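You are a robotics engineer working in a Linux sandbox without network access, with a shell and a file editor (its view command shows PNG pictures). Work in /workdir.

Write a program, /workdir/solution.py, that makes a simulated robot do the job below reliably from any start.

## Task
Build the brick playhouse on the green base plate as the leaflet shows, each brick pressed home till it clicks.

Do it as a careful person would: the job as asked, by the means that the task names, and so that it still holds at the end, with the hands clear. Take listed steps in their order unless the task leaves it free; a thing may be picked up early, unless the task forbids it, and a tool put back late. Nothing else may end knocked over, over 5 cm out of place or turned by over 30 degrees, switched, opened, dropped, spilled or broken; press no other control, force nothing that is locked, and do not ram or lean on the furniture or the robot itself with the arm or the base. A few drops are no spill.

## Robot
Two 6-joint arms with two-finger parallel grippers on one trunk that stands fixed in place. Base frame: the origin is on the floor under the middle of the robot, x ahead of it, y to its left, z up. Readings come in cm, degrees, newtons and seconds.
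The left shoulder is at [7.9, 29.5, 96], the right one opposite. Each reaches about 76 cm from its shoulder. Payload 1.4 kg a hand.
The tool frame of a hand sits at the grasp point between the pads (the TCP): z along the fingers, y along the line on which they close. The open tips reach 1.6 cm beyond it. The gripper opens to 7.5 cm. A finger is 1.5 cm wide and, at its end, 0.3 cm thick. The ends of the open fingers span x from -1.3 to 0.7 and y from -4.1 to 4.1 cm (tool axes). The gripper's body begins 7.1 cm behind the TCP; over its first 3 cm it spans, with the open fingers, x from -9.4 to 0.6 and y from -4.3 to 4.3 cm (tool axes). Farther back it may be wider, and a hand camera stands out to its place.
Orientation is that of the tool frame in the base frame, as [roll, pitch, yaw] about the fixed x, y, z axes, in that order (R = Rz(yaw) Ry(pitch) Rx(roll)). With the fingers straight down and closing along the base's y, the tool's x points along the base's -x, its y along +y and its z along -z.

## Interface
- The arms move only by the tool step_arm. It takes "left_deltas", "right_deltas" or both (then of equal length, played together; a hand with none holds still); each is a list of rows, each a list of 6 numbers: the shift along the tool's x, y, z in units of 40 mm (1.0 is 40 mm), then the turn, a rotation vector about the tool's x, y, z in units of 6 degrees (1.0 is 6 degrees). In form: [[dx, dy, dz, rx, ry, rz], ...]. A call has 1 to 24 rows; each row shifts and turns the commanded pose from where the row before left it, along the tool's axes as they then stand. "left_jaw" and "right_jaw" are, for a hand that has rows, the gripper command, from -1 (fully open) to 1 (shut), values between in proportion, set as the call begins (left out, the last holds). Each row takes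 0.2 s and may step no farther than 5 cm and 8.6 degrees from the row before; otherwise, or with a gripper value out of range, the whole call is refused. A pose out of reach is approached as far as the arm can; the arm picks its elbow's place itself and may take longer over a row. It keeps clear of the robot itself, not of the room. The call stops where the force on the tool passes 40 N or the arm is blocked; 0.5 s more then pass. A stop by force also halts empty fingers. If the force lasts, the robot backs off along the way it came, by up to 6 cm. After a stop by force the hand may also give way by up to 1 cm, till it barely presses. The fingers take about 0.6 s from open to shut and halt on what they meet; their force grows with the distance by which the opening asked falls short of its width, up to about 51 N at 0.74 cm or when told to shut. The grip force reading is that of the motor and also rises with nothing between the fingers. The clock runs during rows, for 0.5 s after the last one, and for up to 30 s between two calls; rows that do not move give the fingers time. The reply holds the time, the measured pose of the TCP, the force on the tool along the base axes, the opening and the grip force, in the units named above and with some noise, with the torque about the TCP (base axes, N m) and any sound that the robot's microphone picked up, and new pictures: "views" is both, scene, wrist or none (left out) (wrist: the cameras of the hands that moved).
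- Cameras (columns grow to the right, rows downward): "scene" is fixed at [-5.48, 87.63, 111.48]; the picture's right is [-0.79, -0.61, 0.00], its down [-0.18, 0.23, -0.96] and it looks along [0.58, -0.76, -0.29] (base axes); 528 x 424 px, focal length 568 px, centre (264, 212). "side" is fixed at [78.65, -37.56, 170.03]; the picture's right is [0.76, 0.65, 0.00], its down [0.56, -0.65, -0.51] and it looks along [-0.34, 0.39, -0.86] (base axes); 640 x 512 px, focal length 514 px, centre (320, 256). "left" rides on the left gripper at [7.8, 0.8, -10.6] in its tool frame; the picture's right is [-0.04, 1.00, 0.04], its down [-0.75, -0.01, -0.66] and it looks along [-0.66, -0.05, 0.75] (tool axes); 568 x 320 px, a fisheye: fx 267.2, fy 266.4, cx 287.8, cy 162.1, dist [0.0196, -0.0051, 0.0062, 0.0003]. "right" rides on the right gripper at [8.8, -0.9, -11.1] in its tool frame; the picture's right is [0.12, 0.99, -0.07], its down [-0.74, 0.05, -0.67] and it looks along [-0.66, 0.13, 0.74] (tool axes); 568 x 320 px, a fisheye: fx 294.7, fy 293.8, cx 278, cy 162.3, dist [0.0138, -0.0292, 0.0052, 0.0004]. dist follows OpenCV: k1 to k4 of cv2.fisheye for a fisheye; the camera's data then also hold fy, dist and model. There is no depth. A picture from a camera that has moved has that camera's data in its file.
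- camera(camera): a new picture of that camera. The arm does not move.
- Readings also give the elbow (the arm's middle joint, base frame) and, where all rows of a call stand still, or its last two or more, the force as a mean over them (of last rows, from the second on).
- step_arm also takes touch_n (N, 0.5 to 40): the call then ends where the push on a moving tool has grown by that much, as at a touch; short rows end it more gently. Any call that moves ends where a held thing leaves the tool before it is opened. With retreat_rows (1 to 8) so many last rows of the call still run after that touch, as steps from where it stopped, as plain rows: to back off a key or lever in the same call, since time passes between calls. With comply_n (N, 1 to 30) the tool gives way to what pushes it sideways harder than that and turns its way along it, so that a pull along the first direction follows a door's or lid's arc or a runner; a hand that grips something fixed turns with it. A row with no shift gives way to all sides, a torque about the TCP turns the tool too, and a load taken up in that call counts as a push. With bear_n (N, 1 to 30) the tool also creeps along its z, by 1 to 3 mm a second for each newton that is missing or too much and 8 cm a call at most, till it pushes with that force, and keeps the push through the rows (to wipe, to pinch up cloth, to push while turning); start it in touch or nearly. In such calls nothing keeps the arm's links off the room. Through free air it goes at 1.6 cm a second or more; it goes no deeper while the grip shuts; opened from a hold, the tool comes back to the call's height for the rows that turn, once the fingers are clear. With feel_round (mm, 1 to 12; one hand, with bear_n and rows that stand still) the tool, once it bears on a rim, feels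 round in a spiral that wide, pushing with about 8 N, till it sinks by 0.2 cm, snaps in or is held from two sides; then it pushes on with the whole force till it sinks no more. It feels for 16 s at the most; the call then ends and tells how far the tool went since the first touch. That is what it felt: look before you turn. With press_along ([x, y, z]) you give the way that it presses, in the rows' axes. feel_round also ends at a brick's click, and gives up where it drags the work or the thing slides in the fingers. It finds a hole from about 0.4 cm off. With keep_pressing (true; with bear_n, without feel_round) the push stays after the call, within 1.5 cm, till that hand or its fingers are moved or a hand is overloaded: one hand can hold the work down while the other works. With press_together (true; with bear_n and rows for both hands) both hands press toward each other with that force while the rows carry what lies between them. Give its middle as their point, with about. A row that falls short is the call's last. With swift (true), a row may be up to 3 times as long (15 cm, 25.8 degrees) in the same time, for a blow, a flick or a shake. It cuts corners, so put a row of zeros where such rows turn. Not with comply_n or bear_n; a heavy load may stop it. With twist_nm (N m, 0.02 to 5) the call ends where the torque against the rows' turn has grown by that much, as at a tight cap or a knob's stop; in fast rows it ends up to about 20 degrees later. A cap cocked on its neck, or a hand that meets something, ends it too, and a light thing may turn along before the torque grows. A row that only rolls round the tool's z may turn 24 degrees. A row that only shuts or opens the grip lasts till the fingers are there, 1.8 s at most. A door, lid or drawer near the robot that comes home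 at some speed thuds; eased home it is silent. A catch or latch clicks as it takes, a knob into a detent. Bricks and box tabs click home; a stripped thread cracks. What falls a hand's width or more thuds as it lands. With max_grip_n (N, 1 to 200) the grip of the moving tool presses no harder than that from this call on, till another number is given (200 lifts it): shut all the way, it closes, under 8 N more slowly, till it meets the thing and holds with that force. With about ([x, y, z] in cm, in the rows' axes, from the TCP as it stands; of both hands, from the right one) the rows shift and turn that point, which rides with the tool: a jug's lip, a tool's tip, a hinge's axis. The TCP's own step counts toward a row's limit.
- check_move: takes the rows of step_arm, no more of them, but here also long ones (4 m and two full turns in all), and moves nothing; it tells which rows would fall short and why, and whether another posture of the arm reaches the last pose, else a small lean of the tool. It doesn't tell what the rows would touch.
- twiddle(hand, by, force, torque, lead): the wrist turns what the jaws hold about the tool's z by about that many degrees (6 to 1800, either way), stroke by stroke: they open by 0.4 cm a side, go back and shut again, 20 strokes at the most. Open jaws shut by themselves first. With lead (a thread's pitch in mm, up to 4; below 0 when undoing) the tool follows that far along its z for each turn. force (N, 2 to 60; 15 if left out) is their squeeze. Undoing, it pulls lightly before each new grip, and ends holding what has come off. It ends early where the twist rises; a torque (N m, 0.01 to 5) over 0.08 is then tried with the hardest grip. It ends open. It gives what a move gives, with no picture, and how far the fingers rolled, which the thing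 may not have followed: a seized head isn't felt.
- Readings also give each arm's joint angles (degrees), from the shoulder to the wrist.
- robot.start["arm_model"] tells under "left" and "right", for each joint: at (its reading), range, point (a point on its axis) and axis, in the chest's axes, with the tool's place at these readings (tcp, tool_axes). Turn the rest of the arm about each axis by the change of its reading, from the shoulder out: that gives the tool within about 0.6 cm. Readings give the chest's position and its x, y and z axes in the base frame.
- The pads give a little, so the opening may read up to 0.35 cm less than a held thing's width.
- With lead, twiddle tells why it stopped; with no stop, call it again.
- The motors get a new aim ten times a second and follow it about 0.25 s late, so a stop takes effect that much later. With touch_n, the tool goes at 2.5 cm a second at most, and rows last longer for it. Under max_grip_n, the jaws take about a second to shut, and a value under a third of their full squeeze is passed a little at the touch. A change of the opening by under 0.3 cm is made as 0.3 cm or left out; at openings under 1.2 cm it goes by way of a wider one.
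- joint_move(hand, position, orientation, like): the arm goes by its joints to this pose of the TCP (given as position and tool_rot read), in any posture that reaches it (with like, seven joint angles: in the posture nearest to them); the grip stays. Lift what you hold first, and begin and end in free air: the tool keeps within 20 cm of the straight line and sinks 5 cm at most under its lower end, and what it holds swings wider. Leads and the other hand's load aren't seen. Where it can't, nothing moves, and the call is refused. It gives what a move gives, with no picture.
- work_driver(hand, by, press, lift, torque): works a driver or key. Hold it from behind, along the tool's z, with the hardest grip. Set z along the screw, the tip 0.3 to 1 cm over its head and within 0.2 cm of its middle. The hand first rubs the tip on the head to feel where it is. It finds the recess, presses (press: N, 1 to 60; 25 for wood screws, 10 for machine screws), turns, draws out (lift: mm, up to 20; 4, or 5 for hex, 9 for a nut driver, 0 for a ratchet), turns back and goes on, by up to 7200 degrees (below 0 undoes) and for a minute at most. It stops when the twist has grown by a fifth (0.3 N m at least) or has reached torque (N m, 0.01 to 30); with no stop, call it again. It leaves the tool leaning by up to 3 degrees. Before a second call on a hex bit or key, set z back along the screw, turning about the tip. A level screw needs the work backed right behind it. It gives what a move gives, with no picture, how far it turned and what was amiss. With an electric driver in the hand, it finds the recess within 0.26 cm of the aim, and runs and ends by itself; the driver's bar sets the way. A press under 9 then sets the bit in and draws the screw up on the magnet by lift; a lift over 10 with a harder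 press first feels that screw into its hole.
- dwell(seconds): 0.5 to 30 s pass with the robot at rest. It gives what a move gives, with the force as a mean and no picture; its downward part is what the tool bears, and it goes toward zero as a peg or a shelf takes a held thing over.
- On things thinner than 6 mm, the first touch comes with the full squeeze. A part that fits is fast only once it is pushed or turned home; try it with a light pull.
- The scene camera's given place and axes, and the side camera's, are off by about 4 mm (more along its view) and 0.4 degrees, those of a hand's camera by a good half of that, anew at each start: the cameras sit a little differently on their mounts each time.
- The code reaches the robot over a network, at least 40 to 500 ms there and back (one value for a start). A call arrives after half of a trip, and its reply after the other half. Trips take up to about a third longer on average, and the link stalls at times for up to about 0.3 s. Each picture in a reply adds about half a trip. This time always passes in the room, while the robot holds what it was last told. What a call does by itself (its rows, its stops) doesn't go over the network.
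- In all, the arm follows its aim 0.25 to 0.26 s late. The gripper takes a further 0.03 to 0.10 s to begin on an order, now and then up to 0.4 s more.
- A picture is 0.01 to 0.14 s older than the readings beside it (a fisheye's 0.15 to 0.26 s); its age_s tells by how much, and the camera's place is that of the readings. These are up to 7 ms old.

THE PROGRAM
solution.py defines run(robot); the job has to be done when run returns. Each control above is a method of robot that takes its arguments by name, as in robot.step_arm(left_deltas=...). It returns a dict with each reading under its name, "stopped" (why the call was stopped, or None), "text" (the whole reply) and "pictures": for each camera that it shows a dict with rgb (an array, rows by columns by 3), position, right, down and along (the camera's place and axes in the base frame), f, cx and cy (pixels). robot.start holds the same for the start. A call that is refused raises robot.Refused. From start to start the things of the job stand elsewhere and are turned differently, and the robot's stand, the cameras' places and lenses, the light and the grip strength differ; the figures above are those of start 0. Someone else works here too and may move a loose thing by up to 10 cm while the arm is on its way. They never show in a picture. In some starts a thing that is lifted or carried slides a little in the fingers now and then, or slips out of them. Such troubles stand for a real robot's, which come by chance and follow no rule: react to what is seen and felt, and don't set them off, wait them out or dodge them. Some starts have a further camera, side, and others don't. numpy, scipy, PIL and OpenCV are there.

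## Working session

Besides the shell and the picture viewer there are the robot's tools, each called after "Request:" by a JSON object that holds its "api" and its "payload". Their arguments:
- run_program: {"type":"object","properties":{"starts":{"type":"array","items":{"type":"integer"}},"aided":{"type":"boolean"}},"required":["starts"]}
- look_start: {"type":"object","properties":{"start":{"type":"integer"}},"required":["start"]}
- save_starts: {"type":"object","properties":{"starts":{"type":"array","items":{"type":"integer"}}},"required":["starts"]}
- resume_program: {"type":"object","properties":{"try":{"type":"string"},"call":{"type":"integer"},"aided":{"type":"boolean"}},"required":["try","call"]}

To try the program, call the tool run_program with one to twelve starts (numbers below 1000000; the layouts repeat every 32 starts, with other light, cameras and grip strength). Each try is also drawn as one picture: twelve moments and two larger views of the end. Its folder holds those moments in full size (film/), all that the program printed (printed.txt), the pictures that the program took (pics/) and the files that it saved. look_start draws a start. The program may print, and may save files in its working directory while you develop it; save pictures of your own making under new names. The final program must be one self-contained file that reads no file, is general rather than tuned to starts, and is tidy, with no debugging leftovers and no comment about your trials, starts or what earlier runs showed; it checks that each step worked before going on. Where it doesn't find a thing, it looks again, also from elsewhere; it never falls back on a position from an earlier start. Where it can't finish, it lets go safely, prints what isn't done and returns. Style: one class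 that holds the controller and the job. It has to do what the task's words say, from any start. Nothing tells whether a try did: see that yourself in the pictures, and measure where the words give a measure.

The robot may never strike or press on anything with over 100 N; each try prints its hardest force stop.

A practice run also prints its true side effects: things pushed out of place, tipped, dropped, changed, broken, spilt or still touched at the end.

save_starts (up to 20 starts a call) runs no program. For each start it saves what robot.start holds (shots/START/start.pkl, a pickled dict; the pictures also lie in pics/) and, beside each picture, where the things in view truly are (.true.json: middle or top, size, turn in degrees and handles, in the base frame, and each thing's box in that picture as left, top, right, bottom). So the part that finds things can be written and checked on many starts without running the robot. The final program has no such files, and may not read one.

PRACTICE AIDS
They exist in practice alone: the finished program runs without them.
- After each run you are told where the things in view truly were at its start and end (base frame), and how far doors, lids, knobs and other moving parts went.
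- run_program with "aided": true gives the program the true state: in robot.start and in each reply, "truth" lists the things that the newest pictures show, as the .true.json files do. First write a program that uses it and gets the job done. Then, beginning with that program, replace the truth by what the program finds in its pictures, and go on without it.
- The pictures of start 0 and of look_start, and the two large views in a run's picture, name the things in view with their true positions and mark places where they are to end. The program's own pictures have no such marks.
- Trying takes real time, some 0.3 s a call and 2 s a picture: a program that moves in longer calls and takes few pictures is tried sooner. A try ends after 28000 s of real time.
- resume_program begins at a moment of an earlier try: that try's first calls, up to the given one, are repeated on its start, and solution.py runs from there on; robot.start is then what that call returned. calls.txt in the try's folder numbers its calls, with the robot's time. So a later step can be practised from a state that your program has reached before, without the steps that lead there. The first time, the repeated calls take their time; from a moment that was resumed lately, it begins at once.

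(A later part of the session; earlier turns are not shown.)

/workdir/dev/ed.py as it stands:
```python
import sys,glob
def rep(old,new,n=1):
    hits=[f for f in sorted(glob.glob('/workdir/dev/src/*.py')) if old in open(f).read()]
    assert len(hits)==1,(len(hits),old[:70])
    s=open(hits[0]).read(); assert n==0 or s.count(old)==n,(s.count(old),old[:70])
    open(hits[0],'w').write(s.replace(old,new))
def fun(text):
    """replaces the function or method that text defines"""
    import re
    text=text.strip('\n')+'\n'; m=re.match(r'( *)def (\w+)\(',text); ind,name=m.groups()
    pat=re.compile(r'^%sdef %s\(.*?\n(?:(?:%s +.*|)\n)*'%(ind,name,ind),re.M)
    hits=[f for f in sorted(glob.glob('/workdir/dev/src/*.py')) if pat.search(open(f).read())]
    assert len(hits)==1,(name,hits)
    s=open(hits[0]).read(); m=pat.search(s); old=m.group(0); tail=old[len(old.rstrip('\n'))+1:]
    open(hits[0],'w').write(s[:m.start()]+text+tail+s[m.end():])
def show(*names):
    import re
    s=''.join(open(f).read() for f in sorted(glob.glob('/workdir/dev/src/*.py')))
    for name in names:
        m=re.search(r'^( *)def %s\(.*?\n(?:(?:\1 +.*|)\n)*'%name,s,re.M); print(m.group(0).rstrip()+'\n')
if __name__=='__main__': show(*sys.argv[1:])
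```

```bash
cd /workdir; cat dev/src/a_geom.py dev/src/b_parts.py
```

```text
"""Builds the brick playhouse of the leaflet on the green base plate.

Lengths are in cm, angles in degrees, forces in newtons; poses are 4 x 4 matrices.
"""
import functools
import itertools
import re
from types import SimpleNamespace as Record

import cv2
import numpy as np
from scipy import ndimage
from scipy.optimize import least_squares
from scipy.spatial import ConvexHull
from scipy.spatial.transform import Rotation

X, Y, Z = np.eye(3)


# ---------------------------------------------------------------- poses

def shift(x, y=None, z=None):
    """The pose(s) that only shift, by a vector or by three numbers."""
    offset = np.asarray(x if y is None else (x, y, z), float)
    pose = np.tile(np.eye(4), offset.shape[:-1] + (1, 1))
    pose[..., :3, 3] = offset
    return pose


def turn(axis, degrees=1.0):
    """The pose(s) that only turn, by the rotation vector axis * degrees."""
    vector = np.radians(np.asarray(axis, float) * np.asarray(degrees, float)[..., None])
    pose = shift(np.zeros_like(vector))
    matrix = Rotation.from_rotvec(vector.reshape(-1, 3)).as_matrix()
    pose[..., :3, :3] = matrix.reshape(vector.shape + (3,))
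    return pose


def up(height):
    return shift(np.multiply.outer(height, Z))


def inv(pose):
    result = shift(-np.einsum('...ij,...i->...j', pose[..., :3, :3], pose[..., :3, 3]))
    result[..., :3, :3] = np.swapaxes(pose[..., :3, :3], -1, -2)
    return result


def nudge(step):
    """The pose of six numbers: a shift and a rotation vector."""
    step = np.asarray(step, float)
    return shift(step[..., :3]) @ turn(step[..., 3:])


def step_of(pose):
    """The inverse of nudge."""
    vector = Rotation.from_matrix(pose[..., :3, :3]).as_rotvec(degrees=True)
    return np.concatenate([pose[..., :3, 3], vector], axis=-1)


def apply(pose, points):
    return points @ np.swapaxes(pose[..., :3, :3], -1, -2) + pose[..., None, :3, 3]


def norm(vectors):
    return np.sqrt(np.einsum('...i,...i', vectors, vectors))


def unit(vectors):
    return vectors / np.maximum(norm(vectors), 1e-9)[..., None]


def heading(vector):
    return np.degrees(np.arctan2(vector[..., 1], vector[..., 0]))


def lean(pose):
    """The angle between a pose's z and the vertical."""
    return np.degrees(np.arccos(np.clip(pose[..., 2, 2], -1, 1)))


def alike(pose, others):
    """Which of the others are within a finger's width and about 8 degrees of a pose."""
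    difference = (others - pose)[..., :3, :]
    return (norm(difference[..., 3]) < 1.5) & (norm(norm(difference[..., :3])) < 0.2)


def grid(*axes):
    return np.array(list(itertools.product(*axes)), float).reshape(-1, len(axes))


# ---------------------------------------------------------------- the arms

SIDE = {'left': 1, 'right': -1}
OTHER = {'left': 'right', 'right': 'left'}
SHOULDER = {hand: np.array([6.0, 30.0 * side, 96.0]) for hand, side in SIDE.items()}
SHOULDER_OUT, UPPER_ARM, FOREARM, WRIST_DROP = 2.0, 26.4, (24.5, 0.0, 6.0), 7.4
WRIST_TO_TOOL = np.array([4.4, 0.0, 16.63])
JOINT_LOW = np.array([-140, -60, 30, -84, 8, -114])
JOINT_HIGH = np.array([140, 110, 168, 84, 172, 114])
JOINT_SPRING = np.array([80.0, 80.0, 80.0, 10.0, 10.0, 10.0])      # N m per radian
FINGERS_DOWN = turn(Y, 180)
TIP, FULL_GAP = 1.6, 7.5


def tool_pose(hand, joints):
    """Forward kinematics."""
    side, q = SIDE[hand], np.moveaxis(np.asarray(joints, float), -1, 0)
    return (shift(SHOULDER[hand]) @ turn(Z, -side * q[0]) @ shift(SHOULDER_OUT, 0, 0)
            @ turn(Y, q[1]) @ up(UPPER_ARM) @ turn(Y, q[2] - 90) @ shift(FOREARM)
            @ turn(Y, q[3] - 90) @ up(-WRIST_DROP) @ turn(X, side * (q[4] - 90))
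            @ turn(Z, side * q[5]) @ FINGERS_DOWN @ shift(WRIST_TO_TOOL))


def joints_for(hand, pose):
    """Inverse kinematics with the elbow up; a pose beyond reach gives a stretched arm."""
    side = SIDE[hand]
    wrist = pose[..., :3, 3] - pose[..., :3, :3] @ WRIST_TO_TOOL - SHOULDER[hand]
    swing = heading(wrist)
    m = turn(Z, -swing) @ pose @ FINGERS_DOWN
    pitch = np.arctan2(m[..., 0, 2], m[..., 2, 2])
    out = norm(wrist[..., :2]) - SHOULDER_OUT + WRIST_DROP * np.sin(pitch)
    rise = wrist[..., 2] + WRIST_DROP * np.cos(pitch)
    fore = norm(FOREARM)
    bend = np.arccos(np.clip((out ** 2 + rise ** 2 - UPPER_ARM ** 2 - fore ** 2)
                             / (2 * UPPER_ARM * fore), -1, 1))
    shoulder = np.arctan2(out, rise) - np.arctan2(fore * np.sin(bend), UPPER_ARM + fore * np.cos(bend))
    elbow = bend + np.arctan2(FOREARM[2], FOREARM[0])
    return np.degrees(np.stack([
        -side * np.radians(swing), shoulder, elbow, pitch - shoulder - elbow + np.pi,
        np.pi / 2 - side * np.arcsin(np.clip(m[..., 1, 2], -1, 1)),
        side * np.arctan2(m[..., 1, 0], m[..., 1, 1])], axis=-1))


def slack(hand, pose):
    """How far the nearest joint is from its end at a pose; below zero it is out of reach."""
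    joints = joints_for(hand, pose)
    return np.minimum(joints - JOINT_LOW, JOINT_HIGH - joints).min(axis=-1)


def pushing_aim(hand, pose, point, force):
    """The aim at which the joints' springs, held at pose, push with force at a point of the tool."""
    joints = joints_for(hand, pose)
    places = apply(tool_pose(hand, joints + 0.01 * np.eye(7, 6)), point[None])[:, 0]
    levers = (places[:6] - places[6]) / np.radians(0.01) / 100
    return tool_pose(hand, joints + np.degrees(levers @ force / JOINT_SPRING))


# What an arm's readings leave out, and how large each may be: turns about the wrist, the pitch axis and
# the vertical; a shift; a roll of the tool; the shift and turn of the camera on its bracket.
ERROR_SPREAD = np.array([3, 3, 3, 0.4, 0.4, 0.4, 3, 0.12, 0.12, 0.18, 0.25, 0.25, 0.25])


def true_pose(hand, reading, errors):
    """Where the tool really is when it reads as it does."""
    q = np.moveaxis(joints_for(hand, reading), -1, 0)
    swing = turn(Z, -SIDE[hand] * q[0])
    wrist = swing @ turn(Y, q[1] + q[2] + q[3] - 180)
    twist = wrist[..., :3, 0] * errors[0] + swing[..., :3, 1:3] @ errors[1:3]
    pose = turn(twist) @ reading @ turn(Z, errors[6])
    pose[..., :3, 3] = reading[..., :3, 3] + swing[..., :3, :3] @ errors[3:6]
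    return pose


def reading_for(hand, pose, errors, rounds=3):
    """The inverse of true_pose."""
    reading = pose
    for _ in range(rounds):
        reading = reading @ np.linalg.solve(true_pose(hand, reading, errors), pose)
    return reading


def arm_errors(sightings, guess):
    """The errors of both arms with which the plate, as sighted, lies level and keeps still unless touched."""
    hands, readings, mounts, plates, touches = (np.array([getattr(sighting, name) for sighting in sightings])
                                                for name in ('hand', 'reading', 'mount', 'plate', 'touches'))
    noise = np.maximum(norm(plates[:, :3, 3]) / 22, 1)[:, None]

    def misfit(numbers):
        poses = np.empty_like(plates)
        for hand, errors in zip(SIDE, numbers.reshape(2, -1)):
            own = hands == hand
            if own.any():
                poses[own] = true_pose(hand, readings[own], errors) @ mounts[own] @ nudge(errors[7:]) @ plates[own]
        moves = step_of(inv(poses) @ np.roll(poses, -1, axis=0))[:, [0, 1, 5]] / (0.1, 0.1, 0.3)
        level = np.c_[poses[:, :2, 2] / 0.003, (poses[:, 2, 3] - poses[:, 2, 3].mean()) / 0.08] / noise
        moves = (moves / np.maximum(noise, np.roll(noise, -1)))[:-1][np.diff(touches) == 0]
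        softened = [rows / np.sqrt(1 + norm(rows)[:, None] / 2) for rows in (moves, level)]
        return np.r_[np.vstack(softened).ravel(), numbers / np.tile(ERROR_SPREAD, 2)]

    best = least_squares(misfit, np.concatenate([guess[hand] for hand in SIDE]), max_nfev=25)
    return dict(zip(SIDE, best.x.reshape(2, -1)))


# ---------------------------------------------------------------- shapes

def solid(points):
    """The convex body round some points."""
    hull = ConvexHull(points)
    corners = hull.points[hull.vertices]
    middle = (corners.min(axis=0) + corners.max(axis=0)) / 2
    return Record(corners=corners, planes=np.unique(hull.equations.round(5), axis=0),
                  middle=middle, radius=norm(corners - middle).max())


def outside(body, points):
    """How far points are from a convex body, at the least; below zero they are in it."""
    flat = points.reshape(-1, 3).T
    return (body.planes[:, :3] @ flat + body.planes[:, 3:]).max(axis=0).reshape(points.shape[:-1])


def behind(body, points, eye, margin):
    """Which points a convex body, grown by a margin, hides from the eye."""
    normals, offsets = body.planes[:, :3], body.planes[:, 3:] - margin
    start, end = normals @ points.T + offsets, normals @ eye[:, None] + offsets
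    crossing = start / (start - end + 1e-12)
    enters = np.where(start > end, crossing, 0).max(axis=0)
    leaves = np.where(start > end, 1, crossing).min(axis=0)
    return enters < leaves


def edge_samples(corners, spacing):
    """Rows of (point, direction, normal, normal) along the edges of a convex body."""
    hull, rows = ConvexHull(corners), []
    for face, neighbours in enumerate(hull.neighbors):
        for corner, other in enumerate(neighbours):
            first, second = hull.equations[[face, other], :3]
            if face < other and first @ second < 0.9999:
                a, b = corners[np.delete(hull.simplices[face], corner)]
                count = max(2, round(norm(b - a) / spacing))
                rows += [(a + (b - a) * n / count, unit(b - a), first, second) for n in range(1, count)]
    return np.array(rows)


def ring(radius, height, count):
    angles = np.arange(count) * 2 * np.pi / count
    return np.stack([radius * np.cos(angles), radius * np.sin(angles), np.full(count, height)], axis=1)


# Cuts across a finger, in the tool frame: z, least x, greatest x, thickness.
FINGER_CUTS = np.array([(1.6, -0.55, 0.6, 0.2), (-0.6, -2.65, 0.6, 0.55), (-2.6, -4.55, 0.6, 1.4),
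                        (-3.4, -5.3, 0.6, 1.95), (-5.3, -10.3, 0.6, 3.2), (-7.1, -10.3, 0.6, 3.2)])
PALM = grid((-9.6, 0.8), (-6, 6), (-7.0, -10.5))
WRIST = np.vstack([grid((-8.4, -0.4), (-4, 4), (-14, -19, -24, -28)),
                   grid((6.0, 11.0), (-3, 3), (-9.5, -14))])


def finger_shapes(gap):
    """The corners of the convex pieces that make up both fingers."""
    cuts = [grid((low, high), (gap / 2, gap / 2 + thick), [z]) for z, low, high, thick in FINGER_CUTS]
    return [np.vstack(pair) * (1, side, 1) for pair in zip(cuts, cuts[1:]) for side in (1, -1)]


@functools.lru_cache
def hand_points(gap, coarse=1):
    """Points all over the hand, closest together at the fingertips."""
    points = []
    for z in (1.6, 1.2, 0.7, 0.1, -0.6, -1.5, -2.6, -3.8, -5.3)[::coarse]:
        low, high, thick = (np.interp(-z, -FINGER_CUTS[:, 0], FINGER_CUTS[:, n]) for n in (1, 2, 3))
        across = np.linspace(low, high, 2 + int((high - low) / (0.85 - 0.15 * z) / coarse))
        points.append(grid(across, (gap / 2, gap / 2 + thick, -gap / 2, -gap / 2 - thick), [z]))
    return np.vstack(points + [grid(np.linspace(-9.6, 0.8, 5), (-6, -2, 2, 6), [-7.0]), PALM, WRIST])


# ---------------------------------------------------------------- the bricks and the leaflet's house

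PITCH, BRICK, FLAT = 1.6, 1.92, 0.64
STUD_HEIGHT, STUD_RADIUS, LEAD_IN = 0.42, 0.46, 0.33
MAT_THICKNESS, LEAFLET_LEAN = 0.9, 30


def make_kind(name, colour, columns, rows, height, shape='box'):
    """A sort of part. Its origin is the middle of its underside; a slope falls towards -x."""
    size = np.array([columns * PITCH, rows * PITCH, height])
    half_x, half_y = size[:2] / 2 - 0.01
    corners = grid((-half_x, half_x), (-half_y, half_y), (0, height))
    studs = grid((np.arange(columns) - (columns - 1) / 2) * PITCH,
                 (np.arange(rows) - (rows - 1) / 2) * PITCH, [height + STUD_HEIGHT])
    symmetry = 4 if columns == rows else 2
    downs = [-Z, Z] + ([] if height == FLAT else [Y] if symmetry == 4 else [Y, X])
    if shape == 'tile':
        studs = studs[:0]
    elif shape == 'round':
        corners = np.vstack([ring(half_x, 0, 32), ring(half_x, height, 32)])
    elif shape == 'slope':
        profile = (-half_x, 0), (half_x, 0), (half_x, height), (0, height), (-half_x, FLAT)
        corners = np.array([(x, y, z) for x, z in profile for y in (-half_y, half_y)])
        studs, symmetry, downs = studs[studs[:, 0] > 0], 1, [-Z, Y, -Y, X, unit(Z - X)]
    stud_shapes = studs[:, None] + np.vstack([ring(STUD_RADIUS, z, 8) for z in (0, -STUD_HEIGHT)])
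    body = solid(corners)
    stud_tops = (studs[:, None] + grid((-0.4, 0.4), (-0.4, 0.4), [0])).reshape(-1, 3)
    return Record(name=name, colour=colour, shape=shape, size=size, symmetry=symmetry, downs=downs,
                  studs=studs, stud_shapes=stud_shapes, body=body, hull=solid(np.vstack([corners, stud_tops])),
                  edges=edge_samples(corners, 0.2 + 0.03 * body.radius))


def resting(kind, down):
    """The pose of a part that lies on z = 0, its middle over the origin, on the side that faces down."""
    axis = np.cross(down, -Z)
    pose = turn(unit(axis) if axis.any() else X, np.degrees(np.arccos(-down[2]))) @ shift(-kind.body.middle)
    return up(-apply(pose, kind.hull.corners)[:, 2].min()) @ pose


def middle_of(part):
    return apply(part.pose, part.kind.body.middle[None])[0]


PLATE = make_kind('green base plate', 'green', 10, 8, FLAT)
YELLOW_2X3 = make_kind('yellow 2x3 brick', 'yellow', 2, 3, BRICK)
YELLOW_1X2 = make_kind('yellow 1x2 brick', 'yellow', 2, 1, BRICK)
YELLOW_1X6 = make_kind('yellow 1x6 brick', 'yellow', 6, 1, BRICK)
BLUE_1X2 = make_kind('blue 1x2 brick', 'blue', 2, 1, BRICK)
TILE = make_kind('grey tile', 'grey', 2, 2, FLAT, 'tile')
ROUND = make_kind('red round brick', 'red', 2, 2, BRICK, 'round')
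WINDOW = make_kind('white window', 'grey', 2, 1, 2 * BRICK, 'window')
CEILING = make_kind('white 3x6 plate', 'grey', 6, 3, FLAT)
SLOPE = make_kind('orange slope', 'orange', 2, 3, BRICK, 'slope')
CHIMNEY = make_kind('dark grey 2x2 brick', 'grey', 2, 2, BRICK)
KINDS = [YELLOW_2X3, YELLOW_1X2, YELLOW_1X6, BLUE_1X2, TILE, ROUND, WINDOW, CEILING, SLOPE, CHIMNEY]


def seat(step, kind, column, row, level, yaw=0):
    """A part's place on the plate, by its first column and row and its height in flat plates."""
    corner = np.array([column, row]) * PITCH - PLATE.size[:2] / 2
    return Record(step=step, kind=kind,
                  pose=shift(*(corner + kind.size[:2] / 2), FLAT * (1 + level)) @ turn(Z, yaw))


HOUSE = [
    seat(2, YELLOW_1X2, 3, 6, 0), seat(2, YELLOW_2X3, 1, 4, 0), seat(2, YELLOW_2X3, 5, 4, 0),
    seat(3, TILE, 3, 1, 0), seat(3, BLUE_1X2, 1, 1, 0), seat(3, BLUE_1X2, 5, 1, 0),
    seat(4, ROUND, 8, 1, 0), seat(4, YELLOW_1X6, 1, 6, 3),
    seat(5, YELLOW_1X6, 1, 6, 6), seat(5, WINDOW, 1, 4, 3), seat(5, WINDOW, 5, 4, 3),
    seat(6, CEILING, 1, 4, 9),
    seat(7, YELLOW_2X3, 3, 4, 10), seat(7, SLOPE, 1, 4, 10), seat(7, SLOPE, 5, 4, 10, 180),
    seat(8, SLOPE, 2, 4, 13), seat(8, SLOPE, 4, 4, 13, 180),
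    seat(9, CHIMNEY, 3, 5, 16),
]
```

```bash
cd /workdir; cat dev/src/f_plan.py dev/src/g_grips.py; cd dev; python ed.py fitted fit_held find_bricks standing
```

```text
# ---------------------------------------------------------------- keeping clear

TRUNK = solid(grid((-20, 17), (-43, 43), (78.5, 85.5))), solid(grid((-20, 9), (-35, 35), (80, 100)))


def off_trunk(points):
    return np.minimum(*(outside(body, points) for body in TRUNK))


def room_clearance(mat, points):
    """How far points are from the mat, the table, the leaflet and the robot's trunk."""
    height = points[..., 2] - mat.pose[2, 3]
    ground = np.minimum(height + MAT_THICKNESS, np.maximum(height, off_mat(mat, points)))
    return np.minimum(ground, np.minimum(off_leaflet(mat, points), off_trunk(points)))


def part_clearance(parts, points, limit=3.0):
    """How far points are from the nearest of the parts, up to a limit."""
    flat = points.reshape(-1, 3)
    least = np.full(len(flat), limit)
    low = np.flatnonzero(flat[:, 2] < max([middle_of(p)[2] + p.kind.hull.radius + limit for p in parts], default=0))
    for part in parts:
        near = low[norm(flat[low] - middle_of(part)) < part.kind.hull.radius + limit]
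        least[near] = np.minimum(least[near], outside(part.kind.hull, apply(inv(part.pose), flat[near])))
    return least.reshape(points.shape[:-1])


def joint_path(hand, poses):
    """Poses along the way through the given ones, with each joint turning evenly between them."""
    joints = np.clip(joints_for(hand, np.array(poses)), JOINT_LOW - 3, JOINT_HIGH + 3)
    path = [joints[:1]]
    for a, b in zip(joints, joints[1:]):
        count = int((np.abs(b - a) / (4, 5, 5, 7, 7, 7)).max()) + 1
        path.append(np.linspace(a, b, count + 1)[1:] if norm(b - a) > 0.01 else joints[:0])
    return tool_pose(hand, np.vstack(path + [joints[-1:]]))


def raised(hand, pose, height, inwards):
    """The pose at no less than a height, drawn towards the shoulder till it is in reach."""
    back = unit((SHOULDER[hand] - pose[:3, 3]) * (1, 1, 0))
    poses = shift(np.outer(inwards + np.arange(0, 24.0), back) + max(height - pose[2, 3], 0) * Z) @ pose
    return poses[np.argmax(np.minimum(slack(hand, poses), 0))]


def routes(hand, start, goal):
    """Ways from start to goal: the direct one, and others that go up, across and down."""
    yield joint_path(hand, [start, goal])
    low, high = sorted((start[2, 3], goal[2, 3]))
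    for height, inwards in itertools.product((low + 4, high, high + 3, high + 7, high + 12, high + 18), (0, 8)):
        yield joint_path(hand, [start, raised(hand, start, min(height, start[2, 3] + 5), 0),
                                raised(hand, start, height, inwards), raised(hand, goal, height, inwards),
                                raised(hand, goal, min(height, goal[2, 3] + 5), 0), goal])


def rows_through(poses, stride):
    """The rows of step_arm that lead from the first pose through the others."""
    rows, pose = [], poses[0]
    for goal in poses[1:]:
        step = step_of(inv(pose) @ goal)
        count = int(max(norm(step[:3]) / stride, norm(step[3:]) / 8.3)) + 1
        stages = pose @ nudge(np.outer(np.arange(count + 1) / count, step))
        rows += (step_of(inv(stages[:-1]) @ stages[1:]) / (4, 4, 4, 6, 6, 6)).tolist()
        pose = goal
    return rows


# ---------------------------------------------------------------- grips

NEVER, DEAD_END, SLIDE, REGRIP = 1000.0, 100.0, 7.0, 3.0     # what plans cost, on the scale of hand_costs
FINGER_RIM = np.array([(x, 0, z) for z, *ends, _ in FINGER_CUTS[[0, 3]] for x in ends])
HAND_CORNERS = np.vstack([FINGER_RIM, grid((-10.3, 0.6), (-5.5, 5.5), [-5.3]), PALM, WRIST[-8:]])


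def tool_axes(closing, pointing):
    pose = np.eye(4)
    pose[:3, :3] = np.transpose([np.cross(closing, pointing), closing, pointing])
    return pose


def grips_of(kind):
    """The ways to hold a part: tool poses in its frame, the widths held, and what speaks against each."""
    found = []
    for closing in (X, Y, Z):
        on_studs, by_lip = closing[2] == 1, closing[0] == 1 and kind.shape == 'slope'
        size = kind.size * (1, 1, FLAT / BRICK if by_lip else 1)
        width = size @ closing + on_studs * STUD_HEIGHT
        if width > 6 or on_studs and size[2] == FLAT:
            continue
        middle = kind.studs[len(kind.studs) // 2] * (1, 1, 0.5) if on_studs else size * Z / 2
        for angle, flip in itertools.product(np.arange(0, 360, 11.25), (1, -1)):
            pointing = turn(closing, angle)[:3, :3] @ np.roll(closing, 1)
            pose = tool_axes(flip * closing, pointing) @ up(-TIP)
            deep = (np.abs(pointing) - 0.001 * size).argmax()
            down = np.eye(3)[deep] * np.sign(pointing[deep])
            aside = np.cross(down, closing)
            spare = 0.13 if on_studs else 0.17 if size[deep] < 1 else 0.42 * size[deep]
            depth = min(size[deep] / 2 - spare - (apply(pose, FINGER_RIM[:2]) @ down).max(), 0.7)
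            depth *= np.abs(pointing[deep]) > 0.72 or size[deep] < 1
            depth -= (middle - size * Z / 2) @ down
            end = np.abs(aside) @ size / 2 - 0.9
            variants = [(0, 0, 0)] + [(0, -0.35, 1.5)] * bool(0.4 < spare < 1)
            variants += [(side * end, 0, 1.5) for side in (1, -1) if end > 0.5]
            found += [(shift(middle + along * aside + (depth + deeper) * down) @ pose, width,
                       cost + 3 * (on_studs or by_lip)) for along, deeper, cost in variants]
    poses, widths, costs = map(np.array, zip(*found))
    return Record(poses=poses, widths=widths, costs=costs)


GRIPS = {kind.name: grips_of(kind) for kind in KINDS}


def fit_to_press(kind, grips):
    """Which grips hold a part near its middle, from above, with the fingertips short of its underside."""
    rim = apply(grips, FINGER_RIM)
    return ((rim[..., 2].min(axis=-1) > -0.03) & (norm(rim[..., :2, :2].mean(axis=-2)) < 0.55 + 0.1 * kind.body.radius)
            & (lean(grips) > 144) & ((kind is not SLOPE) | (np.abs(grips[..., 1, 1]) > 0.9)))


def set_down(kind, rests, grips):
    """For each rest and grip: how the part is tipped as it is let go, to keep the hand off the ground, and the cost.

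    It is tipped only so far that it still falls onto its rest.
    """
    angles = np.array([0, 11.5, -11.5, 56, -56])
    tipped, further = (rests[:, None, None] @ turn(grips[:, None, :3, 1], angles + more * np.sign(angles)) for more in (0, 7))
    heights = np.array([apply(poses, kind.body.corners)[..., 2] for poses in (tipped, further)])
    falls_back = np.diff(heights.mean(axis=-1) - heights.min(axis=-1), axis=0)[0] >= 0
    tipped = up(-heights[0].min(axis=-1)) @ tipped
    clear = apply(tipped @ grips[:, None], HAND_CORNERS)[..., 2].min(axis=-1) > 0.05
    costs = np.where(clear & falls_back, (angles / 11) ** 2, NEVER)
    rest, grip = np.indices(costs.shape[:2])
    return inv(rests[:, None]) @ tipped[rest, grip, costs.argmin(axis=-1)], costs.min(axis=-1)


def hand_costs(hand, errors, mat, poses):
    """What speaks against each tool pose: a slant, a joint near its end, the leaflet close by."""
    slant = 180 - lean(poses)
    costs = np.full(slant.shape, NEVER)
    usable = (slant < 58) & (norm(poses[..., :3, 3] - 24 * poses[..., :3, 2] - SHOULDER[hand]) < 60)
    if usable.any():
        spare = slack(hand, reading_for(hand, poses[usable], errors, 1))
        points = apply(poses[usable], HAND_CORNERS)
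        room = np.minimum(off_leaflet(mat, points), off_trunk(points)).min(axis=1)
        costs[usable] = ((slant[usable] / 28) ** 2 + np.maximum(1 - spare / 18, 0) ** 2 + np.exp(-room)
                         + NEVER * ((spare < 0) | (room < 0.3)))
    return np.minimum(costs, NEVER)


def ground_under(mat, part):
    """The mat, moved up or down so that the part, as it was seen, rests on it or on the table."""
    lowest = apply(part.pose, part.kind.hull.corners)[:, 2].min() - mat.pose[2, 3]
    on_table = off_mat(mat, middle_of(part)) > (-1 if askew(part) else 0.5)
    return Record(pose=up(min(lowest + on_table * MAT_THICKNESS, 1)) @ mat.pose, half=mat.half)


def askew(part):
    return np.abs(part.pose[2, :3]).max() < np.cos(np.radians(5))


def elbow_room(ground, parts, poses, widths):
    """How far the hand, a little open, keeps from the parts at each pose; below zero if it meets anything."""
    room = np.empty(len(poses))
    for width in set(widths):
        points = apply(poses[widths == width], hand_points(round(width + 0.6, 1)))
        above = room_clearance(ground, points)
        above = np.minimum(above[:, :16].min(axis=1) * 10 + 1, above[:, 16:].min(axis=1) * 3)
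        room[widths == width] = np.minimum(part_clearance(parts, points).min(axis=1), above)
    return room


def tightness(room):
    return np.where(room < 0, NEVER, 4 * np.exp(-np.abs(room) / 0.35))


def way_out(pose):
    """The way up that slides the fingers along what lies between them."""
    return unit(Z - pose[2, 1] * pose[:3, 1])


@functools.lru_cache
def plate_grips():
    """Tool poses, in the plate's frame, that pinch a line of four of its studs."""
    poses = []
    for closing, pitch, stud in itertools.product((X, Y, -X, -Y), range(-30, 31, 10), PLATE.studs):
        middle = stud - STUD_HEIGHT * Z + np.abs(closing) * PITCH / 2
        if round(abs(middle @ closing) / PITCH) in (0, 1 + abs(closing[0])):
            pose = tool_axes(closing, -Z) @ turn(Y, pitch) @ up(-TIP)
            lowest = apply(pose, FINGER_RIM)[:, 2].min()
            poses.append(shift(middle - lowest * Z) @ pose @ shift(pitch / 100, 0, 0) @ up(-abs(pitch) / 300))
    return np.array(poses)
def fitted(view, kind, pose, axes, spread, evidence, blockers, rounds=2):
    """A part fitted from a pose that is in doubt by spread along and about the axes, with its score."""
    starts, found = [(pose, evidence, 0.45)], []
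    if not len(kind.studs):
        # The sides of a tile may look like the mat, which makes its top pass for the whole of it.
        to_eye = unit(view.pose[:3, 3] - pose[:3, 3])
        starts += [(shift(step * to_eye * (1, 1, 0)) @ pose, None, 0.2) for step in (0, 0.3, 0.6)]
    for start, cue, reach in starts:
        part, moved = Record(kind=kind, pose=start), np.zeros(6)
        for window in (reach, 0.2)[:rounds]:
            result = fit(view, [part], shift(middle_of(part) - axes[:3, 3]) @ axes, spread, blockers, window, cue)
            if result is None:
                break
            part.pose, moved = result.motion @ part.pose, moved + result.step
        else:
            part.score = judge(view, part, result, evidence) - 0.004 * norm(moved[2:5] / spread[2:5]) ** 2
            found.append(part)
    return max(found, key=lambda part: part.score, default=None)

def fit_held(view, held, palette, house):
    """The held part as a picture shows it: where it was, unless another place between the pads is clearly better."""
    view = Record(**{**vars(view), 'open': past_hand(view, held.width + 0.7)})
    evidence = colours_in(view, palette)[held.kind.colour] * view.open
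    for part in house[1:]:
        evidence[silhouette(view, part) & (evidence > 0) & (part.kind.colour == held.kind.colour)] = 0
    spin = 8 if held.kind.shape == 'round' else 0.05

    def fit_from(pose, doubt, handicap):
        part = fitted(view, held.kind, view.tool @ pose, view.tool, (doubt, 0.2, doubt, 0.05, 12 * doubt ** 1.5, spin),
                      evidence, house[1:], 1 + (doubt > 0.2)) or Record(score=0, pose=view.tool @ pose)
        return Record(score=part.score - handicap, pose=inv(view.tool) @ part.pose)

    found = [fit_from(held.pose, held.doubt, 0), fit_from(held.pose, 0.5, 0.025)]
    if max(part.score for part in found) < held.score - 0.05:
        found += [fit_from(shift(x, 0, z + 1) @ turn(Y, pitch) @ up(-1) @ held.pose, 0.5, 0.11)
                  for x, z, pitch in grid((-0.7, 0, 0.7), (-0.3, 0.4), (-16, 0, 16))]
    return max(found, key=lambda part: part.score)

def find_bricks(view, palette, mat, house, carried, known, kinds):
    """The loose parts as they are after this picture: the known ones checked, and new ones added."""
    colours, kept, unsure = colours_in(view, palette), [], []
    places = on_level(view, np.moveaxis(np.indices(view.light.shape)[::-1], 0, -1), mat.pose[2, 3] + 0.7)
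    scales, ahead = pixels_per_cm(view, places), (places - mat.pose[:3, 3]) @ mat.pose[:3, 0]
    wanted = (off_mat(mat, places) < 16) & (np.abs(ahead) < mat.half[0] + 6) & (detail_at(view, places) > 6.5)
    wanted &= off_leaflet(mat, places) > 1
    free = view.open & (off_leaflet(mat, places) > -0.5)

    def claim(part):
        free[cv2.dilate(silhouette(view, part).view(np.uint8), np.ones((3, 3))) > 0] = False

    def admit(part, least):
        if part and part.score > least:
            claim(part)
            rivals = [other for other in kept if part_clearance([other], middle_of(part)) < 0.3]
            apart = part_clearance(fixed[1:], middle_of(part)) > 0.2
            if apart and part.seen > 0.5 and all(part.score > rival.score for rival in rivals):
                kept[:] = [other for other in kept if not any(other is rival for rival in rivals)] + [part]

    fixed = house + carried
    for part in fixed[1:]:
        claim(part)
    for old in sorted(known, key=lambda part: -pixels_per_cm(view, middle_of(part))):
        seen = in_sight(view, apply(old.pose, old.kind.edges[:, 0]), fixed + kept, 0).mean()
        detail = detail_at(view, middle_of(old)) * seen ** 2
        if seen > 0.6 and detail > min(0.8 * old.detail, 10):
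            new = refine(view, old.kind, old.pose, old.level, colours[old.kind.colour] * free, fixed + kept, 2)
            if not new or new.score < (0.76 if detail < 1.4 * old.detail else 0.86):
                unsure.append(new)
                continue
            old = new
        kept.append(old)
        claim(old)
    for colour in sorted({kind.colour for kind in kinds}, reverse=True):
        tried = np.zeros_like(free)
        for _ in range(8):
            mask = cv2.morphologyEx(((colours[colour] > 0) & free).view(np.uint8), cv2.MORPH_CLOSE, np.ones((3, 3)))
            depth = cv2.distanceTransform(mask, cv2.DIST_L2, 3) / scales * (wanted & ~tried)
            _, deepest, _, pixel = cv2.minMaxLoc(depth)
            if deepest < 0.5:
                break
            family = ('yellow', 'orange') if colour in ('yellow', 'orange') else (colour,)
            part = identify(view, pixel, {name: colours[name] * free for name in family},
                            [kind for kind in kinds if kind.colour in family], mat, house, fixed + kept)
            tried |= norm(places - places[pixel[::-1]]) < 2.5
            admit(part, 0.5)
    for part in unsure:
        admit(part, 0.62)
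    return kept

def standing(pose, seats):
    """The plate at a pose, and the parts in their seats on it."""
    return [Record(kind=PLATE, pose=pose)] + [Record(kind=s.kind, pose=pose @ s.pose) for s in seats]
```

```bash
cd /workdir; ls -d */ | head -30; cat sm; grep -h "heard" tries/02[012]*/log.txt 2>/dev/null | sed 's/.*heard//' | sort | uniq -c; cd dev; python ed.py fit_plate search_plate identify refine judge
```

```text
dev/
pics/
runs/
shots/
start0/
v/
#!/usr/bin/env python3
"""sm runglob: one line per seat"""
import sys,glob,re
for d in sorted(glob.glob(f'/workdir/runs/{sys.argv[1]}')):
    try: T=open(d+'/log.txt').read()
    except OSError: continue
    print('##',d.split('/')[-1],*re.findall(r'survey (\{.*\})',T)); out=[]
    for blk in re.split(r'(?m)^(?=\[\d+\|\d+\] ===)',T)[1:]:
        m=re.match(r'\[(\d+)\|(\d+)\] === (\d+)',blk); s=''; tr=[]
        for l in blk.split('\n'):
            for k,c in (('] pick','p'),('put down','D'),('seat [','.'),('engaged','E'),('heard click','c'),('heard pop','!'),('slid','S'),('stopped','#'),('thud','T')):
                if k in l: s+=c
            if 'trying again' in l or 'EXC' in l: s+='?'; tr.append(l.split(': ',1)[-1].replace('; trying again',''))
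            if 'HOME' in l and int(l.split()[-1])>1: s+='h%s'%l.split()[-1]
        out.append(f'{m[3]}@{m[1]}:{s}'+(' <'+'|'.join(dict.fromkeys(tr))[:170]+'>' if tr else ''))
    print('  '.join(out)); print(T.strip().split('\n')[-1])
def fit_plate(view, pose, seats, spread, blockers, reach):
    """The plate's pose near a guess, and the number of studs, its own and its bricks', that bear it out."""
    evidence = (2 * green_in(view) - 1).astype(np.float32)
    lattice = grid((np.arange(14) - 6.5) * PITCH, (np.arange(12) - 5.5) * PITCH, [FLAT])
    slips = grid(range(-2, 3), range(-2, 3), [0])
    for _ in range(3):
        plate, *house = standing(pose, seats)
        result = fit(view, [plate], pose, spread, [*house, *blockers], reach, evidence)
        pose, reach = result.motion @ pose if result else pose, 0.45
        places = apply(pose, lattice)
        seen = sample(evidence, project(view, places)) * in_sight(view, places, [*standing(pose, seats)[1:], *blockers])
        cover = np.lib.stride_tricks.sliding_window_view(seen.reshape(14, 12), (10, 8)).sum(axis=(2, 3))
        slip = slips[(cover.ravel() - 1.5 * norm(slips)).argmax()]
        if not slip.any() and norm((pose - plate.pose)[:3, 3]) < 0.4:
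            result = fit(view, standing(pose, seats), pose, (0.3, 0.3, 0.3, 1, 1, 1), blockers, 0.3)
            if not result:
                break
            if (result.studs > 0.25).sum() > 0.65 * len(result.studs):
                return result.motion @ pose, (result.studs > 0.25).sum()
        pose = pose @ shift(slip * PITCH)
    return pose, 0

def search_plate(view, level, yaw, seats, spread, blockers):
    """Like fit_plate, but anywhere in the picture; of the plate's two ways round, the one nearer to yaw."""
    green = green_in(view)
    known = view.open & ~paint(view, [apply(part.pose, part.kind.hull.corners) for part in blockers])
    evidence = (np.where(green, 1, np.where(dark_in(view), -1, -0.3)) * known).astype(np.float32)
    _, _, stats, centres = cv2.connectedComponentsWithStats((green & known).view(np.uint8))
    best = None, 0
    for blob in 1 + np.argsort(-stats[1:, cv2.CC_STAT_AREA])[:2]:
        place = on_level(view, centres[blob], level)
        if stats[blob, cv2.CC_STAT_AREA] > 500 and pixels_per_cm(view, place) > 3.5:
            for reach in (8, 2):
                poses = shift(place) @ turn(Z, yaw + np.arange(-90, 90, 4))
                poses, _ = slide_onto(view, evidence, PLATE, poses, reach)
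                place = poses[0, :3, 3]
            for pose in poses[:3]:
                best = max(best, fit_plate(view, pose, seats, spread, blockers, 1.5), key=lambda found: found[1])
                if best[1] >= 40:
                    return best
    return best

def identify(view, pixel, evidence, kinds, mat, house, blockers):
    """The part that best explains a patch of colour round a pixel, or None."""
    point, found = on_level(view, pixel, mat.pose[2, 3] + 0.7), []
    for downs in (slice(0, 1), slice(1, None)):
        guesses = []
        for kind in kinds:
            (surfaces, level), own = supports(mat, house, view.pose[:3, 3], point, kind.body.radius), []
            for surface, down in itertools.product(surfaces, kind.downs[downs]):
                if abs(down[2]) == 1 or lean(surface) < 1:
                    yaws = np.arange(0, 360 / (kind.symmetry if abs(down[2]) == 1 else 1), 36 / kind.body.radius)
                    poses = surface @ turn(Z, yaws) @ resting(kind, down)
                    middle = apply(poses[0], kind.body.middle[None])[0]
                    poses = shift(on_level(view, pixel, middle[2]) - middle) @ poses
                    poses, gains = slide_onto(view, evidence[kind.colour], kind, poses, 0.85 * kind.body.radius)
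                    other = np.argmax(poses[:, :3, :3].reshape(-1, 9) @ poses[0, :3, :3].ravel() < 2.7)
                    own += [Record(gain=gains[n], kind=kind, pose=poses[n], level=level) for n in {0, other}]
            guesses += sorted(own, key=lambda guess: -guess.gain)[:4]
        for guess in guesses:
            if guess.gain > max(0.55 * max(guess.gain for guess in guesses), 1.2):
                found.append(refine(view, guess.kind, guess.pose, guess.level, evidence[guess.kind.colour], blockers))
        found = [part for part in found if part]
        if any(part.score > 0.78 for part in found):
            break
    for part in sorted(found, key=lambda part: -part.score)[:3 * all(part.score < 0.72 for part in found)]:
        found += filter(None, [refine(view, part.kind, part.pose, False, evidence[part.kind.colour], blockers)])
    return max(found, key=lambda part: part.score, default=None)

def refine(view, kind, pose, level, evidence, blockers, rounds=1):
    """The loose part of a kind that fits the picture near a pose, or None."""
    spread = (0.7, 0.7, 0.25, 0.8, 0.8, 12) if level else (0.7, 0.7, 0.4, 10, 10, 12)
    part = fitted(view, kind, pose, np.eye(4), spread, evidence, blockers, rounds if level else 2)
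    if part:
        part.level, part.score = level, part.score - 0.04 * round(lean(part.pose) / 100)
        part.seen = in_sight(view, apply(part.pose, kind.edges[:, 0]), blockers, 0).mean()
        part.detail = detail_at(view, middle_of(part)) * part.seen ** 2
    return part

def judge(view, part, result, evidence):
    """How well a fitted part explains the picture: about 0.8 where it is right."""
    inside = silhouette(view, part).view(np.uint8)
    width = 2 * int(0.2 * pixels_per_cm(view, middle_of(part))) + 7
    around = cv2.dilate(inside, np.ones((width, width))) > cv2.dilate(inside, np.ones((5, 5)))
    own = evidence[inside > 0]
    filled, spilt = (own > 0).sum() / ((own != 0).sum() + 1), (evidence[around] > 0).sum() / (around.sum() + 1)
    studs = (result.studs.sum() + 0.3) / (len(result.studs) + 0.5)
    share = 0.4 if len(part.kind.studs) else 1
    edges = (result.outline.sum() + share * result.inner.sum()) / (len(result.outline) + share * len(result.inner) + 1)
    part.terms = np.array([edges, filled, spilt, studs])
    return 0.6 * edges + 0.22 * filled - 0.3 * spilt + 0.25 * studs
```

```bash
cd /workdir; grep -h "heard" runs/02[012]*/log.txt 2>/dev/null | sed 's/.*heard//' | sort | uniq -c; grep -l terms dev/*.py
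```

```text
    106  click
      2  click, pop
      1  click, pop, click
      3  pop
      1  pop, click
dev/sol.py
dev/theld.py
dev/tsurvey.py
```

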